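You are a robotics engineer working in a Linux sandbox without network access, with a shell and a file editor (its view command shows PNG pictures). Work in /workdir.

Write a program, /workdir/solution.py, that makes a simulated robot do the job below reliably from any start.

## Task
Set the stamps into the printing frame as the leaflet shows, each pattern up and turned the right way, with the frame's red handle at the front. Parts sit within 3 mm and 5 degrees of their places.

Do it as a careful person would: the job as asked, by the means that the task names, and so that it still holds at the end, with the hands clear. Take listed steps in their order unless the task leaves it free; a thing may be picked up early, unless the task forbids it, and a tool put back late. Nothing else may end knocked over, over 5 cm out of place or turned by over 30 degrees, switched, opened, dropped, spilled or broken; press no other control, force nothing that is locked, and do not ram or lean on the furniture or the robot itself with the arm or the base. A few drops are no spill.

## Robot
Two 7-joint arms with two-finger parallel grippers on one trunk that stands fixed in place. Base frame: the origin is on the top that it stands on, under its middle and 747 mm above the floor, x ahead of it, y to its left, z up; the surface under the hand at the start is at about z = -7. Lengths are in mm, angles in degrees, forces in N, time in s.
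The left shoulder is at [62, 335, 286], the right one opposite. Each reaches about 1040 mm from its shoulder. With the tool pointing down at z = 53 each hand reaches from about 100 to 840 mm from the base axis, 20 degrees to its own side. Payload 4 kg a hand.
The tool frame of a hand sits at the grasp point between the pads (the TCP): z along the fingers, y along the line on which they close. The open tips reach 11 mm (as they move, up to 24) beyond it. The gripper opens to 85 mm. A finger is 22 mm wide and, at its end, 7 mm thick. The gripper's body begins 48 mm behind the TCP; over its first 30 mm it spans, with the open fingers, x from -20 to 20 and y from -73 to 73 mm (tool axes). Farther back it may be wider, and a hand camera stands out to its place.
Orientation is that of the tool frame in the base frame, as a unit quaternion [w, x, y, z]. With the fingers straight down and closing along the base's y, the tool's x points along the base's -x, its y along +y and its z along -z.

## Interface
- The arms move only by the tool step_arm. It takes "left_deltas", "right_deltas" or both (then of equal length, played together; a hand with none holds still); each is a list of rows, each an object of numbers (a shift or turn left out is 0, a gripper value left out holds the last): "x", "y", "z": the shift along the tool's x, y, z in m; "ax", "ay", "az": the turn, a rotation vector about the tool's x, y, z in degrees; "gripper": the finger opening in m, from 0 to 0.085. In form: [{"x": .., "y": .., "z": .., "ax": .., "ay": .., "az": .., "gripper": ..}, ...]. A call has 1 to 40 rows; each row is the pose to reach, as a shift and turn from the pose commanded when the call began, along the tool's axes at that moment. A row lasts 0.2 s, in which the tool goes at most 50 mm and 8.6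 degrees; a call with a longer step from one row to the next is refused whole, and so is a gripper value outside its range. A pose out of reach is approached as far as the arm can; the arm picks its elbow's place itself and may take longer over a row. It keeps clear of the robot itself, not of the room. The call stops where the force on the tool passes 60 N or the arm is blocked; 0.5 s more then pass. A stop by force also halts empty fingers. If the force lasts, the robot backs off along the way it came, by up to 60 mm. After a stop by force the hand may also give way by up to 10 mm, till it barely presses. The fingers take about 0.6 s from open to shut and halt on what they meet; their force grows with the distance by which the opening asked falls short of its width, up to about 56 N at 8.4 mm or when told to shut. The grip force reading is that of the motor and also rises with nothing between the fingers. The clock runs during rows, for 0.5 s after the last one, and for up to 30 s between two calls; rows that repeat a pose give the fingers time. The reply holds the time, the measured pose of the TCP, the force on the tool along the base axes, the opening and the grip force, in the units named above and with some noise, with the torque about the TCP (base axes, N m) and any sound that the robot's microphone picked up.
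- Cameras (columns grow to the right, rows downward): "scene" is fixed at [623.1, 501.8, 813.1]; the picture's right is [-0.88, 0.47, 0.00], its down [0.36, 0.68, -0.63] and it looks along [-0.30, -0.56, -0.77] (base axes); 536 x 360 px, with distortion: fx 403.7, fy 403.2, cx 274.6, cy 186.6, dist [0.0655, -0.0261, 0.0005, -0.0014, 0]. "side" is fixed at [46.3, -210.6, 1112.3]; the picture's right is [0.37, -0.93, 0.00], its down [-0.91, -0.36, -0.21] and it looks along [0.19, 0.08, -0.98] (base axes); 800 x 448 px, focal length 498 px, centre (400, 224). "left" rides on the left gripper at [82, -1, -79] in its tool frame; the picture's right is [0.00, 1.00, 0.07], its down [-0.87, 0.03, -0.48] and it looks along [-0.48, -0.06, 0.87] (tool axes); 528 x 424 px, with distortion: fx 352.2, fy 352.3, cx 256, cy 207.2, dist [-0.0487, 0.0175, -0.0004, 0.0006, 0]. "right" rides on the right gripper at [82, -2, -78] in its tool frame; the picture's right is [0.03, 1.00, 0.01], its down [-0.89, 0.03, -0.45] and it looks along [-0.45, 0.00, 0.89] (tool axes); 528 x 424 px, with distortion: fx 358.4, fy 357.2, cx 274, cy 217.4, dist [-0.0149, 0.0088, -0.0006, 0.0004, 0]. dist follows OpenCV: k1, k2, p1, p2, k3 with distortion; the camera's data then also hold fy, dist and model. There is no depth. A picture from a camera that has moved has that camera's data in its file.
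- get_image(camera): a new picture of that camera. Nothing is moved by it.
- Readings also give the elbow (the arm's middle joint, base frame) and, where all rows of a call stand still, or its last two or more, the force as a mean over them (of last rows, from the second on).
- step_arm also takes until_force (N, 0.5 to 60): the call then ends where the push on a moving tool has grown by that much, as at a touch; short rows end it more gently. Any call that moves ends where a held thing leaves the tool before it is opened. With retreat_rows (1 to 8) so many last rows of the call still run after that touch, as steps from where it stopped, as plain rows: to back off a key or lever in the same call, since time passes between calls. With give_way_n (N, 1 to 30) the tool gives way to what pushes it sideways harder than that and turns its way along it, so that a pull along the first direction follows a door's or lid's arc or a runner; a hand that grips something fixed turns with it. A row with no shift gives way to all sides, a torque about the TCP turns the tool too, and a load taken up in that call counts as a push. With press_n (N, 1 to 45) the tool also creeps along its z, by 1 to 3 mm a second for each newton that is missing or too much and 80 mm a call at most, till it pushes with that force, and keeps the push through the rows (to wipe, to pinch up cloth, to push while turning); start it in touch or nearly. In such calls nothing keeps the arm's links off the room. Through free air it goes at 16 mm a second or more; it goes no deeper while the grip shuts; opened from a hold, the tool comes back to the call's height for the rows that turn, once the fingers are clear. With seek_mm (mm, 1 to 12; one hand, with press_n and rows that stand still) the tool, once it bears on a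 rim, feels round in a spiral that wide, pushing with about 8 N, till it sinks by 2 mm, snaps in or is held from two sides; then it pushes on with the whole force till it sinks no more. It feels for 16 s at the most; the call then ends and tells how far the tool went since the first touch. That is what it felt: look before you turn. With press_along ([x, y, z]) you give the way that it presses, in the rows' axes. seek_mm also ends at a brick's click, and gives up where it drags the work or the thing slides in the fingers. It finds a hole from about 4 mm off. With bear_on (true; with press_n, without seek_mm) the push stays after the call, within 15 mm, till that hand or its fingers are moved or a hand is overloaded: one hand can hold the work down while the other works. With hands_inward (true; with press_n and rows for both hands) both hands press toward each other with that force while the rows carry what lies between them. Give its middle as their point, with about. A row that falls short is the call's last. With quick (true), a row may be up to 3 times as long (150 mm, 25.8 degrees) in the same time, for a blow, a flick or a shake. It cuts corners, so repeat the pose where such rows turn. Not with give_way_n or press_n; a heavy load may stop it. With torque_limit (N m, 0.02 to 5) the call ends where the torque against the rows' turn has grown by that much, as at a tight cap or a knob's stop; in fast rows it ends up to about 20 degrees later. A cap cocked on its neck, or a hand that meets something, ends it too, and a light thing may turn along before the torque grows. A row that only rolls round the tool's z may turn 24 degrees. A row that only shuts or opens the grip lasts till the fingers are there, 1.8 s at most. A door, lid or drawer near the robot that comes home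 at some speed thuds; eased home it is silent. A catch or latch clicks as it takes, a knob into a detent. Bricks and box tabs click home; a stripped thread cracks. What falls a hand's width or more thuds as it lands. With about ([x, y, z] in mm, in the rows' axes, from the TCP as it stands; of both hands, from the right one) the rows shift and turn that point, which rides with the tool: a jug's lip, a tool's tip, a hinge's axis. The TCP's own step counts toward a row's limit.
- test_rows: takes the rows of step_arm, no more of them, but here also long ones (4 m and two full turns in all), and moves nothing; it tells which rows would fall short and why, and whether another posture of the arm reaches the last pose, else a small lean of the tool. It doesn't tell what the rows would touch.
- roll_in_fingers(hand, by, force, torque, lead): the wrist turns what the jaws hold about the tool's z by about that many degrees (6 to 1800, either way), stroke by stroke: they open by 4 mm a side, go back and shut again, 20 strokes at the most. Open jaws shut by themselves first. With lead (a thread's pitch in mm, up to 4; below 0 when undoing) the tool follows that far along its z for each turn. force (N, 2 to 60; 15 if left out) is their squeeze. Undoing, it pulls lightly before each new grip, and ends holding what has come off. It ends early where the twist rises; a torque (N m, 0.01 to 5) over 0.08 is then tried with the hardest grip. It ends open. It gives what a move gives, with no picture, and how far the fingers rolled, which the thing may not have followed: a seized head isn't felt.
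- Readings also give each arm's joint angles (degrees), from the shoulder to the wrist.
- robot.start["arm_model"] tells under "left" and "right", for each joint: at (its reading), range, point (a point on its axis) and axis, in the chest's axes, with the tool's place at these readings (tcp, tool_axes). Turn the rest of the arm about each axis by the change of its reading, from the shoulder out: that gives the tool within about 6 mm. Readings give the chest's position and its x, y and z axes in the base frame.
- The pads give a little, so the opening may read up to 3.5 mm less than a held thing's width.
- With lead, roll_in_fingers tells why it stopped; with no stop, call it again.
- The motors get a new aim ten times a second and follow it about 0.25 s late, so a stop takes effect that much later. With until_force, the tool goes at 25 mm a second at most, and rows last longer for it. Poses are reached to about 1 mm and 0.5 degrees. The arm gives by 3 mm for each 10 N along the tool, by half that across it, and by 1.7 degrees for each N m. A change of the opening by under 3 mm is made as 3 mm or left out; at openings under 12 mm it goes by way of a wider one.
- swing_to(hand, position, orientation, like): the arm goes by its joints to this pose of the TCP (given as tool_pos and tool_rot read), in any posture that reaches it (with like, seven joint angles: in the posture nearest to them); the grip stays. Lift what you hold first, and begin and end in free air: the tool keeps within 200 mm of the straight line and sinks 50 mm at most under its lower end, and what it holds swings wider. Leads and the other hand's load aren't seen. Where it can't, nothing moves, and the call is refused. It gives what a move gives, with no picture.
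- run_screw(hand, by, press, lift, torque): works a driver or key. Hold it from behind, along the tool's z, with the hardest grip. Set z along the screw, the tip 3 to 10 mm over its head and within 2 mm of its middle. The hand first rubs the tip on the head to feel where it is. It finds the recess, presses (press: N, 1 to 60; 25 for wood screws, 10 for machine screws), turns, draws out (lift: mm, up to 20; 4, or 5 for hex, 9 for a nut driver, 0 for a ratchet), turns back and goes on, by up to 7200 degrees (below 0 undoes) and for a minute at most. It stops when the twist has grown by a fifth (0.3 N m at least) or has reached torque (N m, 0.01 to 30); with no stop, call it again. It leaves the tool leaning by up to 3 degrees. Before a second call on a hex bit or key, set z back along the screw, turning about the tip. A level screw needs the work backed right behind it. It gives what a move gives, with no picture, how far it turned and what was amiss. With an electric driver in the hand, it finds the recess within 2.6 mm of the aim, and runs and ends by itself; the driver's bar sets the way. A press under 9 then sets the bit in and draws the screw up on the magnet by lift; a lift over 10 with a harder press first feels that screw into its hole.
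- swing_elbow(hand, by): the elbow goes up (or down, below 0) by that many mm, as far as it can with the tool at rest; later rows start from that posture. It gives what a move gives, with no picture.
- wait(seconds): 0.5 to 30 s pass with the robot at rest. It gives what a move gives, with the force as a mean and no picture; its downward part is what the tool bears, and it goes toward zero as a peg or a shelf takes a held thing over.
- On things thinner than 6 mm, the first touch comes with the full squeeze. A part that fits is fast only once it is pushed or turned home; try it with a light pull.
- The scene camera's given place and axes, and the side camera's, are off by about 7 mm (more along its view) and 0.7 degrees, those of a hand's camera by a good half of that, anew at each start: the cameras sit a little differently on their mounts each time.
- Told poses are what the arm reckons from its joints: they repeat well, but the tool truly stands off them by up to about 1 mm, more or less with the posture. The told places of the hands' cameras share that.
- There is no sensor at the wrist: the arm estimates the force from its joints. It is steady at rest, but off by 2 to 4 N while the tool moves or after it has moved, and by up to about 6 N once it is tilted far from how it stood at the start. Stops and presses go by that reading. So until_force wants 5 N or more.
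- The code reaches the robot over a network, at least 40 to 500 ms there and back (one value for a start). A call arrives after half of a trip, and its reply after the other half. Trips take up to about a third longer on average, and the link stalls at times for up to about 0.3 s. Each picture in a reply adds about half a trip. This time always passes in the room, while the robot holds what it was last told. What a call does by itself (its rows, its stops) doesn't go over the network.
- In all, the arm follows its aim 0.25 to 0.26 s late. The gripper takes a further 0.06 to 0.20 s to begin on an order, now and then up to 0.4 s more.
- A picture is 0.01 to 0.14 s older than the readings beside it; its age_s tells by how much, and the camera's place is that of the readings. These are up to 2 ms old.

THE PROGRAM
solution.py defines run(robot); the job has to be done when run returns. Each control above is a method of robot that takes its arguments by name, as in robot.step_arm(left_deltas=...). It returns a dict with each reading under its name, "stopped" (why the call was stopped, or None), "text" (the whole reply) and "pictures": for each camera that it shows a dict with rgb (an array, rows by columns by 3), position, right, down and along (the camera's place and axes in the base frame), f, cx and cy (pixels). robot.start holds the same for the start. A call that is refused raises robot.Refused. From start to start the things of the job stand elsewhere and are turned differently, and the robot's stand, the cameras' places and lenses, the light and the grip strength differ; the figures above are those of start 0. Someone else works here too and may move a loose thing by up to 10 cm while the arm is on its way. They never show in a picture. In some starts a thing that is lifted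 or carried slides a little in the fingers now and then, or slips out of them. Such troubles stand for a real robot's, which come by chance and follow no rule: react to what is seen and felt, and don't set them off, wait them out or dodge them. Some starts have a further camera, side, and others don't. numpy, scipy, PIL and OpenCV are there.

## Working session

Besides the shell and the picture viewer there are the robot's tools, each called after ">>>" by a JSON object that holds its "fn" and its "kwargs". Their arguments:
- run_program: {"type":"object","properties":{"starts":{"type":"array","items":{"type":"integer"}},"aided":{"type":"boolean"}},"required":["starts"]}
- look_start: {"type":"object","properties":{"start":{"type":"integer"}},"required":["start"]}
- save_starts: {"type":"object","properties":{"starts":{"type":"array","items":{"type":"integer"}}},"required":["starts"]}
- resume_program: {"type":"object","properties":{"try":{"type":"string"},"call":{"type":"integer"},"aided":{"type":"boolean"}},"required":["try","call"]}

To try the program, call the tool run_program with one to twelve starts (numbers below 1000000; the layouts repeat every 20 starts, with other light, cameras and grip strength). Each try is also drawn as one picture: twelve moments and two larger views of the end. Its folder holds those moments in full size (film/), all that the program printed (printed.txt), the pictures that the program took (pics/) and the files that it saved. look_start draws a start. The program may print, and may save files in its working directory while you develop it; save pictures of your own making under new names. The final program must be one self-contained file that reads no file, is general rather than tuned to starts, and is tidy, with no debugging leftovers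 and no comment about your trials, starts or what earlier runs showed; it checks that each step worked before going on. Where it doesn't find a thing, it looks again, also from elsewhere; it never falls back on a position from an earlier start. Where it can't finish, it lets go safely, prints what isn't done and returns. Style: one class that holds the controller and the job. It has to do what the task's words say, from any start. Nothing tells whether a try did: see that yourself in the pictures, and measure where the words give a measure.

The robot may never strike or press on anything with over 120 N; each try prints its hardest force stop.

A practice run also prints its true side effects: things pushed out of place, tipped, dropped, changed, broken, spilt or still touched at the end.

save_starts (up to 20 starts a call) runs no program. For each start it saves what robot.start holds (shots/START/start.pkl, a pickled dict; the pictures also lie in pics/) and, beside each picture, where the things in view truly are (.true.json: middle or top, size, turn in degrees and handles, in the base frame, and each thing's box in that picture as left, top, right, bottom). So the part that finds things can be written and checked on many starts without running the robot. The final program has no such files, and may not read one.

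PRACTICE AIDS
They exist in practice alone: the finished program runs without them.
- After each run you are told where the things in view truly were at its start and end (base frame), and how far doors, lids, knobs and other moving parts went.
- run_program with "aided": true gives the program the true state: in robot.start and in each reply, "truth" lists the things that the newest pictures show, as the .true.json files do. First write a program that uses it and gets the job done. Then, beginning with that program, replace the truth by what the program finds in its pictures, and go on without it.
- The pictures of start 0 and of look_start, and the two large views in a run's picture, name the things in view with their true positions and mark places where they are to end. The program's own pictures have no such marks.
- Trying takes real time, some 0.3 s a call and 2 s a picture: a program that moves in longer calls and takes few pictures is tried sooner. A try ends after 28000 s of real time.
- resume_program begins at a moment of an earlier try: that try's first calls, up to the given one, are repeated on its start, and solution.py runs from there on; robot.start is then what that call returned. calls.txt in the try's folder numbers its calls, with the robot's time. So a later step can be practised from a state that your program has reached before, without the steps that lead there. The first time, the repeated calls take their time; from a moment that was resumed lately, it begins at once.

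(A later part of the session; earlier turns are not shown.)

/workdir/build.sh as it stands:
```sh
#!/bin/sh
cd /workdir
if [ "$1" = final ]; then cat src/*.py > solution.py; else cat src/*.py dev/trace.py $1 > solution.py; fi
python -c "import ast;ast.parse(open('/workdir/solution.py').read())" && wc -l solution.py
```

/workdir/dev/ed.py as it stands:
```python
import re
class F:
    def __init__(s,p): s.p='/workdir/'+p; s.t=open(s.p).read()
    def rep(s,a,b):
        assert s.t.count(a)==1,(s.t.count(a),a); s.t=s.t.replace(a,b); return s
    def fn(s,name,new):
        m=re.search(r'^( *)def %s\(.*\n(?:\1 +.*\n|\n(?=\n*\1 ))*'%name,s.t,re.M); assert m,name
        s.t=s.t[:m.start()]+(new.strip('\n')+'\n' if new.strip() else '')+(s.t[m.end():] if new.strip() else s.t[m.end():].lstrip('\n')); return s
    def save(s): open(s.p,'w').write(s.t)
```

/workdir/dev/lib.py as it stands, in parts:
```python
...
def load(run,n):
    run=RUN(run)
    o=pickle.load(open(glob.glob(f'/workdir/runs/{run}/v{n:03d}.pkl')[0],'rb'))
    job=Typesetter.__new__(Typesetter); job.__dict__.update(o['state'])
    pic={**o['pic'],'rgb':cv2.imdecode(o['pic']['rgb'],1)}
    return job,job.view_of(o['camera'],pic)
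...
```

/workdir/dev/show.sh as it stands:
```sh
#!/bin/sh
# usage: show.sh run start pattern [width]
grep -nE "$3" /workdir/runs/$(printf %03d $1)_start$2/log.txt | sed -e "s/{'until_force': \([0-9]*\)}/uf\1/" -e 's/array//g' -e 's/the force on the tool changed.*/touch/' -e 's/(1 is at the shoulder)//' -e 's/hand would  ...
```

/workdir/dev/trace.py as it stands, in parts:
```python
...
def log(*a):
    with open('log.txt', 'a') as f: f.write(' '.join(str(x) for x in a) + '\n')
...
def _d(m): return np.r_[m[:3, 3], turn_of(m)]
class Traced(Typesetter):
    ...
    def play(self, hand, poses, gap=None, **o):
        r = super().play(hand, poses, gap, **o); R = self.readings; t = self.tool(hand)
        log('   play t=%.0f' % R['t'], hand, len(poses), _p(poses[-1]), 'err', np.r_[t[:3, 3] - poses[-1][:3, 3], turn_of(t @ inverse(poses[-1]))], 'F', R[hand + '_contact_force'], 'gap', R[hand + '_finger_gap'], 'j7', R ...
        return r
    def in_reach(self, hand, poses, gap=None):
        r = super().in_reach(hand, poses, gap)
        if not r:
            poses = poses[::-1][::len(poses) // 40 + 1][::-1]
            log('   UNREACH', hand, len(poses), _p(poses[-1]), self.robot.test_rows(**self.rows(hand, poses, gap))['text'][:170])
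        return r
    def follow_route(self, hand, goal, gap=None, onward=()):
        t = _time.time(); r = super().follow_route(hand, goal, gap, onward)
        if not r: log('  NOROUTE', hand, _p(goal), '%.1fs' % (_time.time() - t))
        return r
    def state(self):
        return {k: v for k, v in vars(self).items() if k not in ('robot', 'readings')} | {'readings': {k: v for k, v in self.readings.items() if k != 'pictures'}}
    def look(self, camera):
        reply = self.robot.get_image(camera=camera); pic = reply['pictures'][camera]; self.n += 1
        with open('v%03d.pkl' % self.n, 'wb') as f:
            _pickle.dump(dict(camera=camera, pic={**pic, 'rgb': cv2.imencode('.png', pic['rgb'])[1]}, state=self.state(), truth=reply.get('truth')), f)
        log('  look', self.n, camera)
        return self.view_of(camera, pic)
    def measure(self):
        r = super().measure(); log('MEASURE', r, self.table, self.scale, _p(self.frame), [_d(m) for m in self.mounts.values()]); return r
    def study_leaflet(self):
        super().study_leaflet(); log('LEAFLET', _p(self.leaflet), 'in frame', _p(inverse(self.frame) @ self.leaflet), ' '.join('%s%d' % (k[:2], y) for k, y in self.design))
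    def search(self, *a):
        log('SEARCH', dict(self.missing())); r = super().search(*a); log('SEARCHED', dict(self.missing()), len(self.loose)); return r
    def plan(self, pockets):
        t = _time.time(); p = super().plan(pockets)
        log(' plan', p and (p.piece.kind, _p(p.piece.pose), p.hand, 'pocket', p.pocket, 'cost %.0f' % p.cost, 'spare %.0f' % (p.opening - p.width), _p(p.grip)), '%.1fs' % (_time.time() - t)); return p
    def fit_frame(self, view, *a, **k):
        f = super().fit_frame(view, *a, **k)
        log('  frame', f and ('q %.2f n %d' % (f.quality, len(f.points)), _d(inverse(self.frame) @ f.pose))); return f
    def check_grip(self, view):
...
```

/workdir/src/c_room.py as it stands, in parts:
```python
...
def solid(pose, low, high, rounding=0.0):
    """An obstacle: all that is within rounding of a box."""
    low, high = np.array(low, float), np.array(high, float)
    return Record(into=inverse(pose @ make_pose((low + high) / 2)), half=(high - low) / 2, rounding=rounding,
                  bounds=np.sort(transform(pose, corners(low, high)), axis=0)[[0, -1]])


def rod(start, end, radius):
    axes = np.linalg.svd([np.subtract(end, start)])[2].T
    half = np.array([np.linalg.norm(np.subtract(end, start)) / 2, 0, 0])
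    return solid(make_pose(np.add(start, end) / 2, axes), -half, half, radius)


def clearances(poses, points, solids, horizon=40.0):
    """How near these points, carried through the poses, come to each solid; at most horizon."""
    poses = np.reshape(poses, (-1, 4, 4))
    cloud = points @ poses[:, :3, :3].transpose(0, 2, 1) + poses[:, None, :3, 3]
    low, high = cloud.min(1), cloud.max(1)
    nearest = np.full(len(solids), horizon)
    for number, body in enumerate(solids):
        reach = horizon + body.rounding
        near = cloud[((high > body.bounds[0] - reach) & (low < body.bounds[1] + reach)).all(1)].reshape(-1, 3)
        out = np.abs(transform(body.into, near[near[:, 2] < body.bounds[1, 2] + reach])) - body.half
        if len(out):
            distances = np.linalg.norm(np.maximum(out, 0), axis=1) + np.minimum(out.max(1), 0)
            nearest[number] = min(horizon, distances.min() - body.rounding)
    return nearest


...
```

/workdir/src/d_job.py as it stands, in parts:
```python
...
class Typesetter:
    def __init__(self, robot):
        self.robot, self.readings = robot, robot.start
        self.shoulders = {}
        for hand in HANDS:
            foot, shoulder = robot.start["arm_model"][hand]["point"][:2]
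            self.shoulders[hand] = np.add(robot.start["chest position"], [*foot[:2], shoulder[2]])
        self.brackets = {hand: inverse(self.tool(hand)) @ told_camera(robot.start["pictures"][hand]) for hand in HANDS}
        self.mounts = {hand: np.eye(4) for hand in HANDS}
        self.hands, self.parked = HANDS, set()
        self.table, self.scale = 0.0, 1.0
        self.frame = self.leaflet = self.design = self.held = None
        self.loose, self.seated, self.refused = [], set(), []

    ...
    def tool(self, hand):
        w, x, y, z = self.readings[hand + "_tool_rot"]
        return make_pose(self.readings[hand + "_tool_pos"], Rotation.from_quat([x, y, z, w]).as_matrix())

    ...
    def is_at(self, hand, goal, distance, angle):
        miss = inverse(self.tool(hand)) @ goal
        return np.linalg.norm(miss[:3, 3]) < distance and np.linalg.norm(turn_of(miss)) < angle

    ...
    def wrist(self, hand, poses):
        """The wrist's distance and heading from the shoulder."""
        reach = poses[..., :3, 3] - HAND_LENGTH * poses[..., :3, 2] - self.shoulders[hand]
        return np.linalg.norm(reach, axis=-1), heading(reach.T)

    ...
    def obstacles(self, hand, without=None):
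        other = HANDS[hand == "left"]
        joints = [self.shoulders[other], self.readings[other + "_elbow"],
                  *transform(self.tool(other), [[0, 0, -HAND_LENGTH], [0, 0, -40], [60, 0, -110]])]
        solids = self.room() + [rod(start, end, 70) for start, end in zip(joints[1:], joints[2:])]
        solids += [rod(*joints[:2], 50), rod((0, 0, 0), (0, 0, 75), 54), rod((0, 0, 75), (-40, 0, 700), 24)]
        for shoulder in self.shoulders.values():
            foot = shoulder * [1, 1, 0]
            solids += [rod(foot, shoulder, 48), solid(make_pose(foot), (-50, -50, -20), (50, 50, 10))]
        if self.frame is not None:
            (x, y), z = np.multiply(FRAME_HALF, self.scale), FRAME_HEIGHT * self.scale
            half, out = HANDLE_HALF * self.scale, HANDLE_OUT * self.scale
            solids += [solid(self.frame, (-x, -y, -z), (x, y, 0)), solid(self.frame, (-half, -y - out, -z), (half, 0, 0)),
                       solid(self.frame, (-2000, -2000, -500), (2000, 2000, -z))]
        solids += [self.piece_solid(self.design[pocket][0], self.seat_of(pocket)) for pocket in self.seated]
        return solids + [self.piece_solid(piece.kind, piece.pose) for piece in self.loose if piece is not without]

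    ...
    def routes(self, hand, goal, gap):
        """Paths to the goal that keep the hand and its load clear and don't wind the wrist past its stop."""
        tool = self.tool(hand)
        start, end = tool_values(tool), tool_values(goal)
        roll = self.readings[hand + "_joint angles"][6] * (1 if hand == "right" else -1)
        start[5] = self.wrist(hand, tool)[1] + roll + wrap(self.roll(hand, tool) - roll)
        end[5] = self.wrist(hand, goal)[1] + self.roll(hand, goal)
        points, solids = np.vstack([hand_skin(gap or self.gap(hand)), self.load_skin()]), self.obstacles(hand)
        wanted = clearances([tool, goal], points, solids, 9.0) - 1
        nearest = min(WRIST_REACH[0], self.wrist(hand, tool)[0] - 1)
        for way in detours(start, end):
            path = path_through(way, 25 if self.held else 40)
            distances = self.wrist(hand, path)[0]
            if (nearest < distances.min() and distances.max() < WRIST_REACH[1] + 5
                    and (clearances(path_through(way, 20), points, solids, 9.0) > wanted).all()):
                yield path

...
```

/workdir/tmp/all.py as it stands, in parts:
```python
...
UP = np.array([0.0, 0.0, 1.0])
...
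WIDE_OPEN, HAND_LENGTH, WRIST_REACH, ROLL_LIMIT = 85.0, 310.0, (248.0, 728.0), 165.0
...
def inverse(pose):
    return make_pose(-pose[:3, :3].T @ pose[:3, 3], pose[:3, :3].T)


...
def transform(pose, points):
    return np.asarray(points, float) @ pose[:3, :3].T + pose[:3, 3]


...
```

```bash
cd /workdir && sed -n 300,580p src/d_job.py
```

```text
            self.loose = [other for other in self.loose if apart(other.pose, piece.pose) > 24 * self.scale] + [piece]

    def missing(self):
        needed = Counter(kind for pocket, (kind, _) in enumerate(self.design) if pocket not in self.seated)
        return needed - Counter(piece.kind for piece in self.loose)

    def search(self):
        """Looks over the table round the frame till every piece that is still needed is found."""
        spots = [(270, 90), (270, -130), (0, -220), (-270, -130), (-270, 90)]
        for distance, side in ((340, None), (300, 0), (380, 120), (380, -120)):
            for x, y in spots:
                if not self.missing():
                    return
                view = self.look_at(transform(self.frame, [x, y, 0]), distance, side=side, lean=28)
                if view:
                    self.note_pieces(view)

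    # ------------------------------------------------------------ planning a transfer

    def above(self, pose, grip):
        """The tool's pose from which it goes straight down to a piece at this pose."""
        return shifted(pose @ grip, max(self.table + CARRY_HEIGHT - pose[2, 3], 35) * UP)

    def seatings(self, hand, grip, pocket):
        """Cost and pose for each way to seat a piece so gripped with the fingers over the rails."""
        seat, period = self.seat_of(pocket), SYMMETRY[self.design[pocket][0]]
        for yaw in range(0, 360, period):
            pose = seat @ make_pose(rotation=turn(z=yaw))
            if abs((pose @ grip)[:3, 1] @ self.frame[:3, 1]) > 0.9:
                cost = max(self.strain(hand, pose @ grip), self.strain(hand, self.above(pose, grip)))
                if np.isfinite(cost) and not self.was_refused(hand, self.above(pose, grip)):
                    yield cost + 2 * np.linalg.norm((pose @ grip - self.tool(hand))[:3, 0]), pose

    def grasps(self, piece):
        """The ways to take a piece that are within an arm's reach."""
        sides = (0, 180) if piece.kind == "strip" else (0, 90, 180, 270)
        places = (0, -20, 20, -40, 40) if piece.kind == "strip" else (0, -6, 6)
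        for side, lean, along in itertools.product(sides, (0, 12, -12, 24, 35, 45), places):
            grip, width = grip_on(piece.kind, self.scale, side, lean, along)
            hover = self.above(piece.pose, grip)
            for hand in self.hands:
                cost = max(self.strain(hand, piece.pose @ grip), self.strain(hand, hover))
                if np.isfinite(cost) and not self.was_refused(hand, hover):
                    cost += max(lean, -2 * lean) + 25 * abs(along) / max(places) + 12 * (hand in self.parked)
                    cost += 0.02 * apart(hover, self.tool(hand)) - 15 * self.is_at(hand, hover, 15, 8)
                    yield Record(piece=piece, hand=hand, grip=grip, width=width, hover=hover, cost=cost,
                                 pocket=None, goal=None)

    def transfers(self, pieces, pockets):
        for piece in pieces:
            fitting = [pocket for pocket in pockets if self.design[pocket][0] == piece.kind]
            for grasp, pocket in itertools.product(self.grasps(piece) if fitting else (), fitting):
                for cost, goal in self.seatings(grasp.hand, grasp.grip, pocket):
                    yield Record(**{**vars(grasp), "cost": grasp.cost + cost, "pocket": pocket, "goal": goal})

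    def cheapest(self, plans):
        """The best of these plans that leaves the hand room, with the opening to come down with; or None."""
        best = None
        for plan in sorted(plans, key=lambda plan: plan.cost):
            if best and best.cost <= plan.cost:
                break
            solids = self.obstacles(plan.hand, without=plan.piece)
            poses = [plan.piece.pose @ plan.grip, plan.hover]
            ends = [] if plan.goal is None else [plan.goal @ plan.grip]
            if ends and clearances(ends, hand_skin(plan.width + 8), solids).min() < 0.3:
                continue
            for spare in (16, 10, 6):
                points = hand_skin(plan.width + spare)
                if clearances(poses, points, solids).min() > 1 + spare / 8:
                    plan.opening = plan.width + spare
                    plan.cost += 2 * (16 - spare) + 0.5 * (40 - clearances(poses + ends, points, self.room()).min())
                    best = plan if best is None or plan.cost < best.cost else best
                    break
        return best

    def plan(self, pockets):
        """A transfer into one of these pockets; else a grasp that sets the piece, or one in its way, aside."""
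        wanted = [piece for piece in self.loose if any(self.design[pocket][0] == piece.kind for pocket in pockets)]
        beside = [piece for piece in self.loose if not getattr(piece, "aside", False) and any(
            piece is not other and clearances(piece.pose, skin(*piece_box(piece.kind) * self.scale, 10),
                                              [self.piece_solid(other.kind, other.pose)])[0] < 25 for other in wanted)]
        return (self.cheapest(self.transfers(wanted, pockets))
                or self.cheapest(grasp for piece in wanted for grasp in self.grasps(piece))
                or self.cheapest(grasp for piece in beside for grasp in self.grasps(piece)))

    # ------------------------------------------------------------ handling

    def approach(self, pockets):
        """Brings a hand over a piece that a new picture shows there, and returns the plan for it; or None."""
        fresh = []
        for _ in range(12):
            plan = self.plan(pockets)
            if plan is None:
                return None
            if any(plan.piece is piece for piece in fresh) and self.is_at(plan.hand, plan.hover, 15, 8):
                return plan
            fresh = []
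            if self.travel(plan.hand, plan.hover, plan.opening, [plan.piece.pose @ plan.grip]):
                known = self.loose = [piece for piece in self.loose if piece is not plan.piece]
                view = self.look(plan.hand)
                again = fit_piece(view, plan.piece.kind, plan.piece.pose, self.scale)
                self.loose = known + [again] * int(again.good)
                self.note_pieces(view)
                fresh = [piece for piece in self.loose if all(piece is not other for other in known)]
        return None

    def pick(self, plan):
        hand, goal = plan.hand, plan.piece.pose @ plan.grip
        over = shifted(goal, (RELIEF_TOP * self.scale - TIP_HEIGHT + 3) * UP)
        self.straight(hand, over, gap=plan.opening)
        if apart(self.tool(hand), over) > (plan.opening - plan.width) / 7:
            self.straight(hand, over)
        self.straight(hand, goal, 5, until_force=12)
        if self.is_at(hand, goal, 3, 2):
            self.set_gap(hand, max(plan.width - 12, 0))
            if abs(self.gap(hand) - plan.width) < 4:
                self.held = Record(kind=plan.piece.kind, grip=inverse(plan.piece.pose) @ goal, width=plan.width)
            else:
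                self.set_gap(hand, plan.opening)
        self.straight(hand, plan.hover)
        return self.still_held(hand)

    def still_held(self, hand):
        if self.held and self.gap(hand) < self.held.width - 5:
            self.held = None
        return self.held is not None

    def check_grip(self, view):
        """Measures how the piece lies in the fingers, between which it can slide and tip."""
        kind, pose = self.held.kind, view.tool @ inverse(self.held.grip)
        across = np.round(np.abs(self.held.grip[:3, 1]))
        freedom = np.r_[np.where(across, 0.7, 3), np.where(across, 4, 0.3)]
        fit = fit_piece(view, kind, pose, self.scale, freedom)
        if fit.quality < 0.8 or not fit.good:
            steps = lattice(np.r_[11 * (1 - across), 21 * across], np.r_[11 * (1 - across), 7 * across].astype(int))
            pose = search_edges(view, EDGES[kind], pose, self.scale, steps, 0.6)
            fit = max(fit, fit_piece(view, kind, pose, self.scale, freedom), key=lambda fit: fit.quality + fit.likeness)
        if fit.good:
            self.held.grip = inverse(fit.pose) @ view.tool
        return fit.good

    def release(self, hand, pose):
        grip = self.held.grip
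        self.set_gap(hand, self.held.width + 8)
        self.held = None
        self.straight(hand, self.above(self.tool(hand) @ inverse(grip), grip))

    def corner_first(self, goal, pocket, signs):
        """Tool poses that dip one corner of the piece into the pocket, lay it against two walls and right it."""
        half = half_size(self.held.kind) * self.scale
        tilts = np.minimum(np.degrees(2.3 / half), 13)
        dip = 1.25 * (half * np.radians(tilts)).min()
        rim = self.frame @ make_pose((*np.multiply(POCKETS[pocket], self.scale) + signs * half, 0))
        from_corner = inverse(shifted(rim, -POCKET_DEPTH * self.scale * UP)) @ goal
        # shift toward the walls (2), height over the rim, share of each tilt (2)
        stages = [(-0.8, -2.6, 17, 1, 1), (-1.5, -2.6, 8, 1, 1), (-2.3, -2.6, 2, 1, 1), (-2.3, -2.6, 2, 1, 1),
                  (-2.3, -2.6, -dip, 1, 1), (-2.3, -2.6, -dip, 1, 1), (0, -1, -dip, 1, 1), (1.7, 0, -dip, 1, 1),
                  (1.7, 0, -dip, 0.5, 1), (1.7, 0, -dip, 0, 1), (1.3, 1.7, -dip, 0, 1), (1.3, 1.7, -dip, 0, 0.6),
                  (1.3, 1.7, -dip, 0, 0.3), (1, 1.4, -dip - 0.5, 0, 0), (0.6, 0.6, -dip - 1.5, 0, 0)]
        return np.array([rim @ make_pose((*signs * (x, y), z), turn(-signs[1] * tilts[1] * across, signs[0] * tilts[0] * along))
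                         @ from_corner for x, y, z, along, across in stages])

    def way_in(self, hand, goal, pocket):
        """Of the four corners, the one that suits the arm and nudges the frame back to where it stood."""
        points, solids = hand_skin(self.held.width), self.obstacles(hand)
        drift = transform(inverse(self.frame), self.home[:3, 3])[:2]
        ways = []
        for signs in rectangle(1, 1):
            poses = self.corner_first(goal, pocket, signs)
            cost = (self.strain(hand, poses[4]) + 100 * (clearances(poses, points, solids).min() < 0)
                    - clearances(poses, points, self.room(), 15).min() - signs @ np.clip(drift, -5, 5))
            ways.append((cost, np.concatenate([self.line_to(hand, poses[0], 20), poses[1:]])))
        return next((poses for _, poses in sorted(ways, key=lambda way: way[0]) if self.in_reach(hand, poses)), None)

    def insert(self, hand, pocket):
        """Seats the held piece; False if it is still in the hand or lost."""
        for _ in range(4):
            _, seat = min(self.seatings(hand, self.held.grip, pocket), key=lambda way: way[0], default=(0, None))
            if seat is None or not self.travel(hand, self.above(seat, self.held.grip), None, [seat @ self.held.grip]):
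                return False
            if not self.still_held(hand):
                return False
            view = self.look(hand)
            self.check_grip(view)
            fit = self.fit_frame(hiding(view, [transform(view.tool, self.load_skin())]))
            if not fit:
                return False
            seat, self.frame = fit.pose @ inverse(self.frame) @ seat, fit.pose
            goal = seat @ self.held.grip
            way = self.way_in(hand, goal, pocket)
            if way is None:
                return False
            if self.play(hand, way, until_force=22):
                self.straight(hand, shifted(self.tool(hand), (goal[2, 3] - 2 - self.tool(hand)[2, 3]) * UP), 2.5,
                              until_force=10)
                if self.tool(hand)[2, 3] < goal[2, 3] + 2.5:
                    self.release(hand, seat)
                    return True
            self.straight(hand, self.above(seat, self.held.grip))
        return False

    def check_seat(self, view, pocket):
        fit = self.fit_frame(view)
        self.frame = fit.pose if fit else self.frame
        kind, seat = self.design[pocket][0], self.seat_of(pocket)
        fit = fit_piece(view, kind, seat, self.scale, (3, 3, 3, 1 if kind == "strip" else 4, 4, 3), sunk=True)
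        self.seatfit = fit
        miss = inverse(seat) @ fit.pose
        return fit.good and np.linalg.norm(miss[:3, 3]) < 2.5 and np.linalg.norm(turn_of(miss)) < 4

    def resting_places(self, hand):
        """Free places on the table for the held piece, from which it can be taken to its pocket."""
        kind, grip = self.held.kind, self.held.grip
        pockets = [pocket for pocket, (wanted, _) in enumerate(self.design) if wanted == kind and pocket not in self.seated]
        solids, body = self.obstacles(hand), skin(*piece_box(kind) * self.scale, 10)
        body = body[body[:, 2] > 0.99 * RELIEF_TOP * self.scale]
        spots = transform(self.frame, grid(np.arange(-330, 331, 30), np.arange(-200, 101, 30)).reshape(-1, 3))
        spots[:, 2] = self.table
        yaw = heading((self.tool(hand) @ inverse(grip))[:, 0])
        for spot in sorted(spots, key=lambda spot: np.linalg.norm(spot - self.tool(hand)[:3, 3])):
            for change in (0, 45, -45, 90, -90, 135, -135, 180):
                pose = make_pose(spot, turn(z=yaw + change))
                if (self.strain(hand, pose @ grip) < 15 and clearances(pose, body, solids).min() > 22
                        and clearances(pose @ grip, hand_skin(self.held.width + 8), solids).min() > 3):
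                    onward = self.cheapest(self.transfers([Record(kind=kind, pose=pose)], pockets[:1]))
                    if onward and onward.cost < 50:
                        yield pose

    def set_aside(self, hand):
        for pose in itertools.islice(self.resting_places(hand), 6):
            goal = pose @ self.held.grip
            if self.travel(hand, self.above(pose, self.held.grip), None, [goal]):
                self.straight(hand, shifted(goal, 30 * UP))
                self.straight(hand, shifted(goal, -2 * UP), 4, until_force=8)
                self.loose.append(Record(kind=self.held.kind, pose=pose))
                self.release(hand, pose)
                return
        raise Stuck("there is no free place to set a piece down")

    def fill(self, pockets):
        """One attempt to get a piece into one of these pockets."""
        plan = self.approach(pockets)
        if plan is None:
            self.refused.clear()
            self.search()
        elif self.pick(plan):
            if plan.pocket is not None and self.insert(plan.hand, plan.pocket):
                self.seated.add(plan.pocket)
                self.check_seat(self.look(plan.hand), plan.pocket)
            elif self.held:
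                self.set_aside(plan.hand)

    def work(self):
        self.locate_frame()
        self.hands = [hand for hand in HANDS if transform(inverse(self.frame), self.shoulders[hand])[1] < FRAME_HALF[1]]
        if not (self.measure() or self.measure()):
            raise Stuck("the frame couldn't be measured")
        self.study_leaflet()
        self.search()
        for step in STEPS:
            for _ in range(2 * len(step)):
                if set(step) - self.seated:
                    self.fill(set(step) - self.seated)

    def run(self):
        try:
            self.work()
        except (Stuck, self.robot.Refused) as reason:
            print("Stopped:", reason)
        for hand in HANDS:
            self.park(hand)


def run(robot):
    Typesetter(robot).run()
```

View /workdir/start0/pics/000_scene.png

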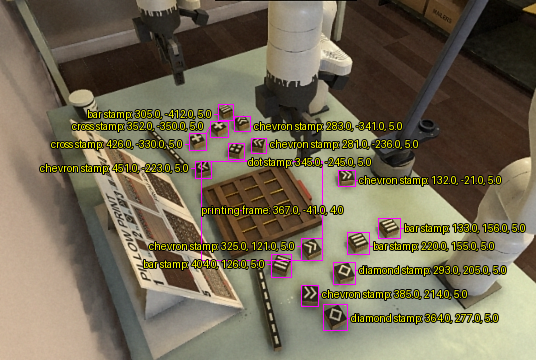

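```bash
cd /workdir && dev/show.sh 10 13 '.' 200 | head -70
```

```text
1: play t=7 right 13 (281.1 -439.7 342.8 | 92.5 tilt 0.1) err [ 0.06 0.7 0.6 -0.08 -0.19 -0.23] F [1.3, -0.4, 0.5] gap 85.0 j7 140.1 el [ 65. -212. 690.] 
2: play t=10 right 13 (85.3 -618.9 415.7 | 5.0 tilt 0.0) err [ 0.52 -1.8 0.1 0.46 -0.09 0.04] F [0.2, 0.8, 0.3] gap 85.0 j7 92.3 el [ 64. -310. 706.] 
3: play t=13 left 8 (231.9 -69.6 260.6 | -180.0 tilt 0.0) err [-0.54 0.05 -0.44 0.11 0. -0. ] F [-2.2, 0.8, 0.2] gap 85.0 j7 98.2 el [196. 226. 670.] 
4: look 1 left
5: play t=16 left 12 (283.5 -47.5 126.4 | -100.0 tilt 15.0) err [ 0.27 -0.31 -0.1 0.17 0.15 0.08] F [0.3, 0.0, 0.9] gap 85.0 j7 46.8 el [221. 225. 660.] 
6: look 2 left
7: play t=20 left 12 (271.4 -81.4 266.1 | -20.0 tilt 15.0) err [-0.54 0.83 1.28 -0.31 -0.23 -0.02] F [-0.6, 1.2, -0.6] gap 85.0 j7 -54.0 el [ 91. 218. 690.] 
8: look 3 left
9: play t=23 left 12 (288.2 -82.3 130.6 | 60.0 tilt 0.0) err [-0.3 0.23 -0.96 -0.11 0.2 0. ] F [1.1, -0.2, -0.7] gap 85.0 j7 -107.8 el [130. 105. 635.] 
10: look 4 left
11: play t=30 left 20 (85.3 618.9 415.7 | 175.0 tilt 0.0) err [ 0.32 -0.3 2.4 0.22 -0.24 -0.27] F [0.9, -1.3, -1.6] gap 85.0 j7 -111.6 el [-62. 342. 688.] 
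12: UNREACH right 30 (154.7 -93.8 236.6 | -180.0 tilt 25.0) right (row 16: the arm would meet the robot's body; short by 5.0 mm and 2.0 degrees;
13: UNREACH right 26 (154.7 -93.8 236.6 | -180.0 tilt 25.0) right (row 15: the arm would meet the robot's body; short by 8.0 mm and 3.0 degrees; another pos
14: play t=36 right 21 (180.6 -357.1 376.2 | 92.6 tilt 12.5) err [ 0.21 0.21 -2.06 -0.07 0.32 0.13] F [0.9, -0.6, 0.8] gap 85.0 j7 152.2 el [-41. -91. 617.] 
15: play t=41 right 21 (154.7 -93.8 236.6 | -180.0 tilt 25.0) err [-0.18 -1.58 -0.93 -0.49 0.04 -0.46] F [0.6, 0.5, -0.6] gap 85.0 j7 121.1 el [-170. -308. 638.] 
16: look 5 right
17: play t=45 right 13 (284.9 -123.0 129.8 | 100.0 tilt 15.0) err [ 1.5 2.19 0.85 0.51 -0.03 0.55] F [0.0, -0.7, 1.3] gap 85.0 j7 131.9 el [ 94. -132. 656.] 
18: look 6 right
19: play t=49 right 15 (247.1 -61.3 270.2 | 0.0 tilt 15.0) err [-0.56 0.79 0.15 -0.11 -0.17 -0.01] F [0.4, 0.5, 0.8] gap 85.0 j7 -6.5 el [-147. -99. 571.] 
20: look 7 right
21: play t=53 right 12 (288.5 -60.4 137.8 | -80.0 tilt 0.0) err [ 0.04 -0.75 -0.58 -0.26 0.22 -0.34] F [-0.4, -0.5, 1.2] gap 85.0 j7 -68.7 el [ -4. -4. 544.] 
22: look 8 right
23: frame ('q 0.99 n 1058', ([-0.02, 0.01, -0.04, -0.27, 0.55, -0.01]))
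24: frame ('q 0.93 n 876', ([ 9.59, 0.1 , -2.91, -0.6 , -0.01, -0.17]))
25: frame ('q 0.99 n 1076', ([15.45, 6.84, 1.34, 0.04, -0.69, -0.15]))
26: frame ('q 0.94 n 869', ([ 7.2 , 12.44, -4.02, 0.61, -0.13, -0.03]))
27: frame ('q 0.84 n 896', ([ 4.88, -0.56, -0.09, -0.22, -0.21, -0.15]))
28: frame ('q 0.93 n 832', ([ 7.24, 6.64, -1.61, -0.15, 0.05, -0.04]))
29: frame ('q 0.98 n 1065', ([ 8.58, 5.98, 2.53, 0.18, 0.09, -0.18]))
30: frame ('q 0.94 n 879', ([ 8.96, 4.11, -1.93, 0.19, -0.1 , -0.04]))
31: frame ('q 0.99 n 1056', ([-0.06, 0.03, 0.24, -0.14, 0.06, 0.01]))
32: frame ('q 0.93 n 876', ([ 0.14, 0.27, -0.17, 0.02, 0.02, -0.01]))
33: frame ('q 0.99 n 1076', ([ 0.03, 0.12, 0.14, 0.11, -0.16, 0.01]))
34: frame ('q 0.95 n 872', ([ 0.21, 0.14, 0.14, 0.06, 0.02, -0.01]))
35: frame ('q 0.93 n 993', ([-0.38, -0.03, 0.1 , -0.08, 0.04, 0.06]))
36: frame ('q 0.92 n 831', ([-0.08, -0.46, -0.04, -0.04, -0.05, 0.02]))
37: frame ('q 0.98 n 1065', ([ 0.07, -0.11, 0.02, 0.07, 0.01, -0.11]))
38: frame ('q 0.94 n 878', ([-0. , -0.05, -0. , 0.02, 0. , 0.06]))
39:MEASURE True -7.708731788031047 1.032021834413896 (273.0 -70.1 17.1 | -78.7 tilt 0.0) [([-2.58, 2.5 , -1.43, -0.25, -0.63, 0. ]), ([-2.17, -0.25, -1.13, -0.12, 0.07, 0.25])]
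40: play t=75 right 19 (339.1 -117.3 184.8 | 50.5 tilt 12.4) err [ 0.02 0.54 -0.05 0.17 -0.25 0.07] F [1.0, 0.3, 0.6] gap 85.0 j7 36.2 el [ 25. -172. 675.] 
41: play t=79 right 19 (389.7 -173.5 232.5 | 180.0 tilt 25.0) err [ 0.14 -0.11 -0.2 0.2 0.04 0.16] F [-0.3, 0.8, 0.2] gap 85.0 j7 134.1 el [ 45. -301. 706.] 
42: look 9 right
43:LEAFLET (427.5 22.0 -7.7 | -72.7 tilt 0.0) in frame (-60.2 169.5 -24.8 | 6.0 tilt 0.0) ch0 ch0 di0 ch180 ch180 cr0 ba0 do0 ba0 cr0 ba90 ch90 di0 ch90 ba90 st0 st0
44:SEARCH {'chevron': 1}
45: play t=86 right 19 (402.0 -199.0 240.2 | 49.9 tilt 20.2) err [-0.02 0.02 0.58 -0.01 -0.15 -0.19] F [-0.4, 0.3, 1.0] gap 85.0 j7 36.7 el [ 40. -150. 666.] 
46: play t=91 right 19 (414.2 -224.4 248.1 | -80.0 tilt 28.0) err [ 0.47 0.03 -0.53 -0.44 0.15 0.15] F [-2.1, 0.8, 0.3] gap 85.0 j7 -55.7 el [103. 43. 477.] 
47: look 10 right
48: play t=94 right 6 (207.9 -320.9 262.8 | -80.0 tilt 15.0) err [-0.81 0.04 -0.18 0.23 0.09 -0.11] F [-0.2, 0.5, 0.9] gap 85.0 j7 -38.3 el [-41. -34. 568.] 
49: look 11 right
50: play t=102 right 16 (-34.2 -129.1 248.1 | 20.0 tilt 28.0) err [-0.1 0.22 -0.33 0.07 -0.31 -0.06] F [1.1, -0.2, 0.8] gap 85.0 j7 -83.4 el [-152. -477. 618.] 
51: look 12 right
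52: play t=108 right 16 (1.3 153.3 248.1 | 20.0 tilt 28.0) err [-0.88 0.03 0.37 -0.06 0.26 0.06] F [1.0, -0.7, -1.1] gap 85.0 j7 -52.6 el [-246. -190. 539.] 
53: look 13 right
54:SEARCHED {} 17
55: plan ('diamond', '(67.9 114.9 -7.7 | -0.4 tilt 0.0)', 'right', 'pocket', 2, 'cost 4', 'spare 16', '(0.0 0.0 32.8 | 0.0 tilt 0.0)') 0.3s
56: play t=113 right 5 (67.9 114.9 82.1 | -0.4 tilt 0.0) err [ 0.31 -0.07 -0.5 0.23 -0. -0.14] F [0.6, -0.5, 1.5] gap 53.2 j7 -23.8 el [-208. -6. 300.] 
57: look 14 right
58: plan ('diamond', '(67.6 114.4 -8.0 | -0.4 tilt 0.0)', 'right', 'pocket', 2, 'cost -12', 'spare 16', '(0.0 0.0 32.8 | 0.0 tilt 0.0)') 0.3s
59: play t=115 right 2 (67.6 114.4 44.3 | -0.4 tilt 0.0) err [ 0.79 -0.37 0.31 -0.23 0.12 -0.09] F [0.2, -0.9, 0.7] gap 53.2 j7 -24.2 el [-213. -10. 294.] 
60: play t=117 right 4 (67.6 114.4 24.8 | -0.4 tilt 0.0) err [-0.31 0.53 -0.66 -0. -0.11 0.37] F [-0.4, -1.1, 1.6] gap 53.2 j7 -24.1 el [-217. -13. 289.] uf12 
61: play t=118 right 2 (67.3 114.9 24.1 | 0.0 tilt 0.1) err [ 0.3 -0.3 1.3 0.11 -0. 0. ] F [-0.3, -0.5, 3.9] gap 37.1 j7 -24.0 el [-217. -13. 291.] 
62: play t=120 right 3 (67.6 114.4 82.1 | -0.4 tilt 0.0) err [-0.11 -0.27 -0.5 -0.34 0. -0.09] F [0.3, -0.8, 0.6] gap 37.1 j7 -24.2 el [-210. -8. 311.] 
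63:PICK diamond
64: UNREACH right 14 (328.9 -59.0 41.6 | -78.7 tilt 0.0) right (row 2: the arm would meet the robot's body; short by 24.0 mm and 6.0 degrees; another posture
65: UNREACH right 15 (328.9 -59.0 41.6 | -78.7 tilt 0.0) right (row 1: the arm would meet the robot's body; short by 24.0 mm and 5.0 degrees; another 
66: UNREACH right 27 (328.9 -59.0 41.6 | -78.7 tilt 0.0) right (row 5: the arm would meet the robot's body; short 
67: UNREACH right 20 (328.9 -59.0 41.6 | -78.7 tilt 0.0) right (row 5: the arm would meet the robot's body; short by 23.0 mm and 6.0 degrees; 
68: NOROUTE right (328.9 -59.0 82.1 | -78.7 tilt 0.0) 3.1s
69:INSERTFAIL 2 held True
70:ASIDE
```

```bash
cd /workdir && python - <<'E'
import pickle,numpy as np
np.set_printoptions(precision=2,suppress=True,linewidth=170)
d=pickle.load(open('shots/13/start.pkl','rb'))
for h in ('left','right'):
    m=d['arm_model'][h]
    for k,v in m.items(): print(h,k,np.array(v).round(2).tolist())
print([k for k in d])
E
```

```text
left at [5.6, 23.45, -34.38, 87.24, 13.57, 73.5, 138.38]
left range [[-175.0, 175.0], [-126.0, 126.0], [-175.0, 175.0], [2.0, 145.0], [-175.0, 175.0], [-117.0, 117.0], [-175.0, 175.0]]
left point [[60.0, 330.0, -128.3], [60.5, 335.3, 0.0], [144.5, 333.5, 193.0], [224.0, 320.4, 387.5], [369.6, 182.8, 329.7], [445.4, 115.2, 299.7], [445.3, 115.0, 132.2]]
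left axis [[0.0, 0.0, -1.0], [0.1, 1.0, 0.0], [0.4, -0.04, 0.92], [0.6, 0.77, -0.22], [0.72, -0.64, -0.28], [0.66, 0.75, 0.0], [0.0, 0.0, -1.0]]Traceback (most recent call last):
  File "<stdin>", line 6, in <module>
numpy._core._exceptions._UFuncOutputCastingError: Cannot cast ufunc 'multiply' output from dtype('float64') to dtype('bool') with casting rule 'same_kind'
```

```bash
cd /workdir/dev && python - <<'E'
from ed import F
f=F('src/d_job.py')
f.fn('strain','''
    def overreach(self, hand, poses):
        """How far the wrist is beyond its range, or swung round toward the mast or the back."""
        distance, azimuth = self.wrist(hand, poses)
        inward = -azimuth if hand == "left" else azimuth
        return np.max([WRIST_REACH[0] - distance, distance - WRIST_REACH[1], 3 * (inward - 93), 3 * (-inward - 115)])

    def strain(self, hand, pose):
        """A cost that grows toward the arm's limits and is infinite beyond them."""
        excess = self.overreach(hand, pose)
        roll = np.inf if excess > 0 else abs(self.roll(hand, pose))
        return np.inf if roll > ROLL_LIMIT else 0.5 * max(0, roll - 125) + 0.3 * max(0, excess + 40)
''')
f.rep('''        nearest = min(WRIST_REACH[0], self.wrist(hand, tool)[0] - 1)
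''','''        allowed = max(self.overreach(hand, tool), 0) + 2
''')
f.rep('''            distances = self.wrist(hand, path)[0]
            if (nearest < distances.min() and distances.max() < WRIST_REACH[1] + 5
''','''            if (self.overreach(hand, path) < allowed
''')
f.rep('''        solids += [rod(*joints[:2], 50), rod((0, 0, 0), (0, 0, 75), 54), rod((0, 0, 75), (-40, 0, 700), 24)]
''','''        solids += [rod(*joints[:2], 50), *MAST]
''')
f.fn('follow_route','''
    def follow_route(self, hand, goal, gap=None, onward=()):
        for path in itertools.islice(self.routes(hand, goal, gap), 0, 13, 4):
            if self.in_reach(hand, [*path, *onward], gap):
                self.parked.discard(hand)
                for part in np.array_split(path, (len(path) - 1) // 18 + 1):
                    self.raise_elbow(hand)
                    if not (self.play(hand, part, gap) and self.is_at(hand, part[-1], 8, 1.5)):
                        break
                else:
                    return True
                break
        self.refused.append((hand, goal))
        return False

    def raise_elbow(self, hand):
        """Turning the tool swings the elbow out to the side; this brings it back up, clear of the mast and the wall."""
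        reach = transform(self.tool(hand), -HAND_LENGTH * UP) - self.shoulders[hand]
        reach /= np.linalg.norm(reach)
        out = np.cross(reach, np.cross(self.readings[hand + "_elbow"] - self.shoulders[hand], reach))
        sag = np.linalg.norm(out) * np.linalg.norm(reach[:2]) - out[2]
        if sag > 30:
            self.readings = self.robot.swing_elbow(hand=hand, by=float(sag))
''')
f.rep("self.frame = self.leaflet = self.design = self.held = None","self.frame = self.home = self.leaflet = self.design = self.held = None")
f.save()
f=F('src/c_room.py')
f.rep('''def clearances(''','''MAST = [rod((0, 0, 0), (0, 0, 40), 57), rod((0, 0, 100), (-120, 0, 700), 22),
        solid(np.eye(4), (-110, -27, 80), (78, 27, 105), 2)]


def clearances(''').save()
f=F('dev/trace.py')
f.rep('''    def state(self):''','''    def raise_elbow(self, hand):
        R = self.readings; a = self.tool(hand); super().raise_elbow(hand); Q = self.readings
        if R is not Q: log('   elbow t=%.0f' % Q['t'], np.round(R[hand + '_elbow']), np.round(Q[hand + '_elbow']), 'j7', Q[hand + '_joint angles'][6], _d(inverse(a) @ self.tool(hand)), Q['stopped'] or '', Q['text'].split('\\n')[0][:100])
    def state(self):''').save()
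E
cd .. && ./build.sh
```

```text
1351 solution.py
```

>>> {"fn": "run_program", "kwargs": {"starts": [13,3]}}

```text
start 13: the program ran to its end; ended at 653 s after 432 calls; force stops 0; side effects: none; picture: runs/011_start13/film.png
truly, at the start (base frame, mm): printing frame middle [267.0, -71.0, 5.0], turned -79.0 degrees; chevron stamp middle [209.0, 173.0, 6.0], turned -163.0 degrees; chevron stamp middle [88.0, -35.0, 6.0], turned -143.0 degrees; diamond stamp middle [68.0, 114.0, 6.0], turned 89.0 degrees; chevron stamp middle [428.0, -230.0, 6.0], turned 55.0 degrees; chevron stamp middle [143.0, 107.0, 6.0], turned -78.0 degrees; cross stamp middle [228.0, 91.0, 6.0], turned -80.0 degrees; bar stamp middle [146.0, -312.0, 6.0], turned -157.0 degrees; dot stamp middle [300.0, 139.0, 6.0], turned -1.0 degrees; bar stamp middle [303.0, -326.0, 6.0], turned 14.0 degrees; cross stamp middle [434.0, -325.0, 6.0], turned 28.0 degrees; bar stamp middle [282.0, 236.0, 6.0], turned 34.0 degrees; chevron stamp middle [107.0, -206.0, 6.0], turned -61.0 degrees; diamond stamp middle [262.0, -268.0, 6.0], turned 132.0 degrees; chevron stamp middle [187.0, 247.0, 6.0], turned -154.0 degrees; bar stamp middle [323.0, -387.0, 6.0], turned -156.0 degrees
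truly, at the end (base frame, mm): printing frame middle [268.0, -70.0, 5.0], turned -79.0 degrees; chevron stamp middle [337.0, -99.0, 23.0], turned 101.0 degrees; chevron stamp middle [225.0, -121.0, 23.0], turned 11.0 degrees; diamond stamp middle [330.0, -58.0, 23.0], turned 11.0 degrees; chevron stamp middle [346.0, -140.0, 23.0], turned 101.0 degrees; chevron stamp middle [314.0, 23.0, 23.0], turned -79.0 degrees; cross stamp middle [290.0, -150.0, 22.0], turned -79.0 degrees; bar stamp middle [233.0, -162.0, 23.0], turned -169.0 degrees; dot stamp middle [275.0, -69.0, 23.0], turned -79.0 degrees; bar stamp middle [202.0, 1.0, 23.0], turned 11.0 degrees; cross stamp middle [258.0, 13.0, 22.0], turned 101.0 degrees; bar stamp middle [282.0, -109.0, 23.0], turned 101.0 degrees; chevron stamp middle [210.0, -39.0, 23.0], turned 11.0 degrees; diamond stamp middle [218.0, -79.0, 23.0], turned -169.0 degrees; chevron stamp middle [322.0, -17.0, 23.0], turned -79.0 degrees; bar stamp middle [267.0, -28.0, 23.0], turned -79.0 degrees
seated 16 sim 653 real 558 pics 79 {'MEASURE': 1, 'LEAFLET': 1, 'SEARCH': 1, 'SEARCHED': 1, 'PICK': 20, 'INSERT': 16, 'SEAT': 14, 'SEATBAD': 2, 'UNREACH': 1, 'ASIDE': 4, 'INSERTFAIL': 3}

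start 3: the program ran to its end; ended at 715 s after 532 calls; force stops 0; side effects: none; picture: runs/011_start3/film.png
truly, at the start (base frame, mm): printing frame middle [254.0, -72.0, 6.0], turned -84.0 degrees; chevron stamp middle [337.0, -354.0, 7.0], turned -168.0 degrees; chevron stamp middle [170.0, 84.0, 7.0], turned -145.0 degrees; diamond stamp middle [150.0, -277.0, 7.0], turned 116.0 degrees; chevron stamp middle [152.0, 265.0, 7.0], turned 145.0 degrees; chevron stamp middle [343.0, -253.0, 7.0], turned -58.0 degrees; cross stamp middle [190.0, 162.0, 7.0], turned -107.0 degrees; bar stamp middle [436.0, -179.0, 7.0], turned -156.0 degrees; dot stamp middle [428.0, 19.0, 7.0], turned -18.0 degrees; bar stamp middle [269.0, 75.0, 7.0], turned -85.0 degrees; cross stamp middle [155.0, -402.0, 7.0], turned 46.0 degrees; bar stamp middle [95.0, 109.0, 7.0], turned -93.0 degrees; chevron stamp middle [278.0, -337.0, 7.0], turned -134.0 degrees; diamond stamp middle [318.0, 111.0, 7.0], turned 132.0 degrees; chevron stamp middle [262.0, -280.0, 7.0], turned 50.0 degrees; bar stamp middle [245.0, 233.0, 7.0], turned -159.0 degrees
truly, at the end (base frame, mm): printing frame middle [256.0, -71.0, 6.0], turned -83.0 degrees; chevron stamp middle [377.0, -280.0, 7.0], turned -167.0 degrees; chevron stamp middle [320.0, -138.0, 22.0], turned 97.0 degrees; diamond stamp middle [108.0, -213.0, 7.0], turned 6.0 degrees; chevron stamp middle [152.0, 265.0, 7.0], turned 145.0 degrees; chevron stamp middle [303.0, 9.0, 22.0], turned -83.0 degrees; cross stamp middle [270.0, -144.0, 22.0], turned 97.0 degrees; bar stamp middle [266.0, -107.0, 22.0], turned -83.0 degrees; dot stamp middle [261.0, -71.0, 22.0], turned -173.0 degrees; bar stamp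 middle [257.0, -34.0, 22.0], turned -83.0 degrees; cross stamp middle [253.0, 2.0, 22.0], turned 97.0 degrees; bar stamp middle [219.0, -150.0, 22.0], turned 6.0 degrees; chevron stamp middle [316.0, -101.0, 22.0], turned 97.0 degrees; diamond stamp middle [312.0, -65.0, 22.0], turned 7.0 degrees; chevron stamp middle [308.0, -28.0, 22.0], turned -83.0 degrees; bar stamp middle [203.0, -3.0, 22.0], turned -174.0 degrees
seated 14 sim 715 real 612 pics 79 {'MEASURE': 1, 'LEAFLET': 1, 'SEARCH': 1, 'SEARCHED': 1, 'PICK': 22, 'INSERT': 14, 'SEAT': 14, 'UNREACH': 33, 'NOROUTE': 8, 'PICKFAIL': 1, 'GRIPBAD': 1, 'INSERTFAIL': 8, 'ASIDE': 8}
```

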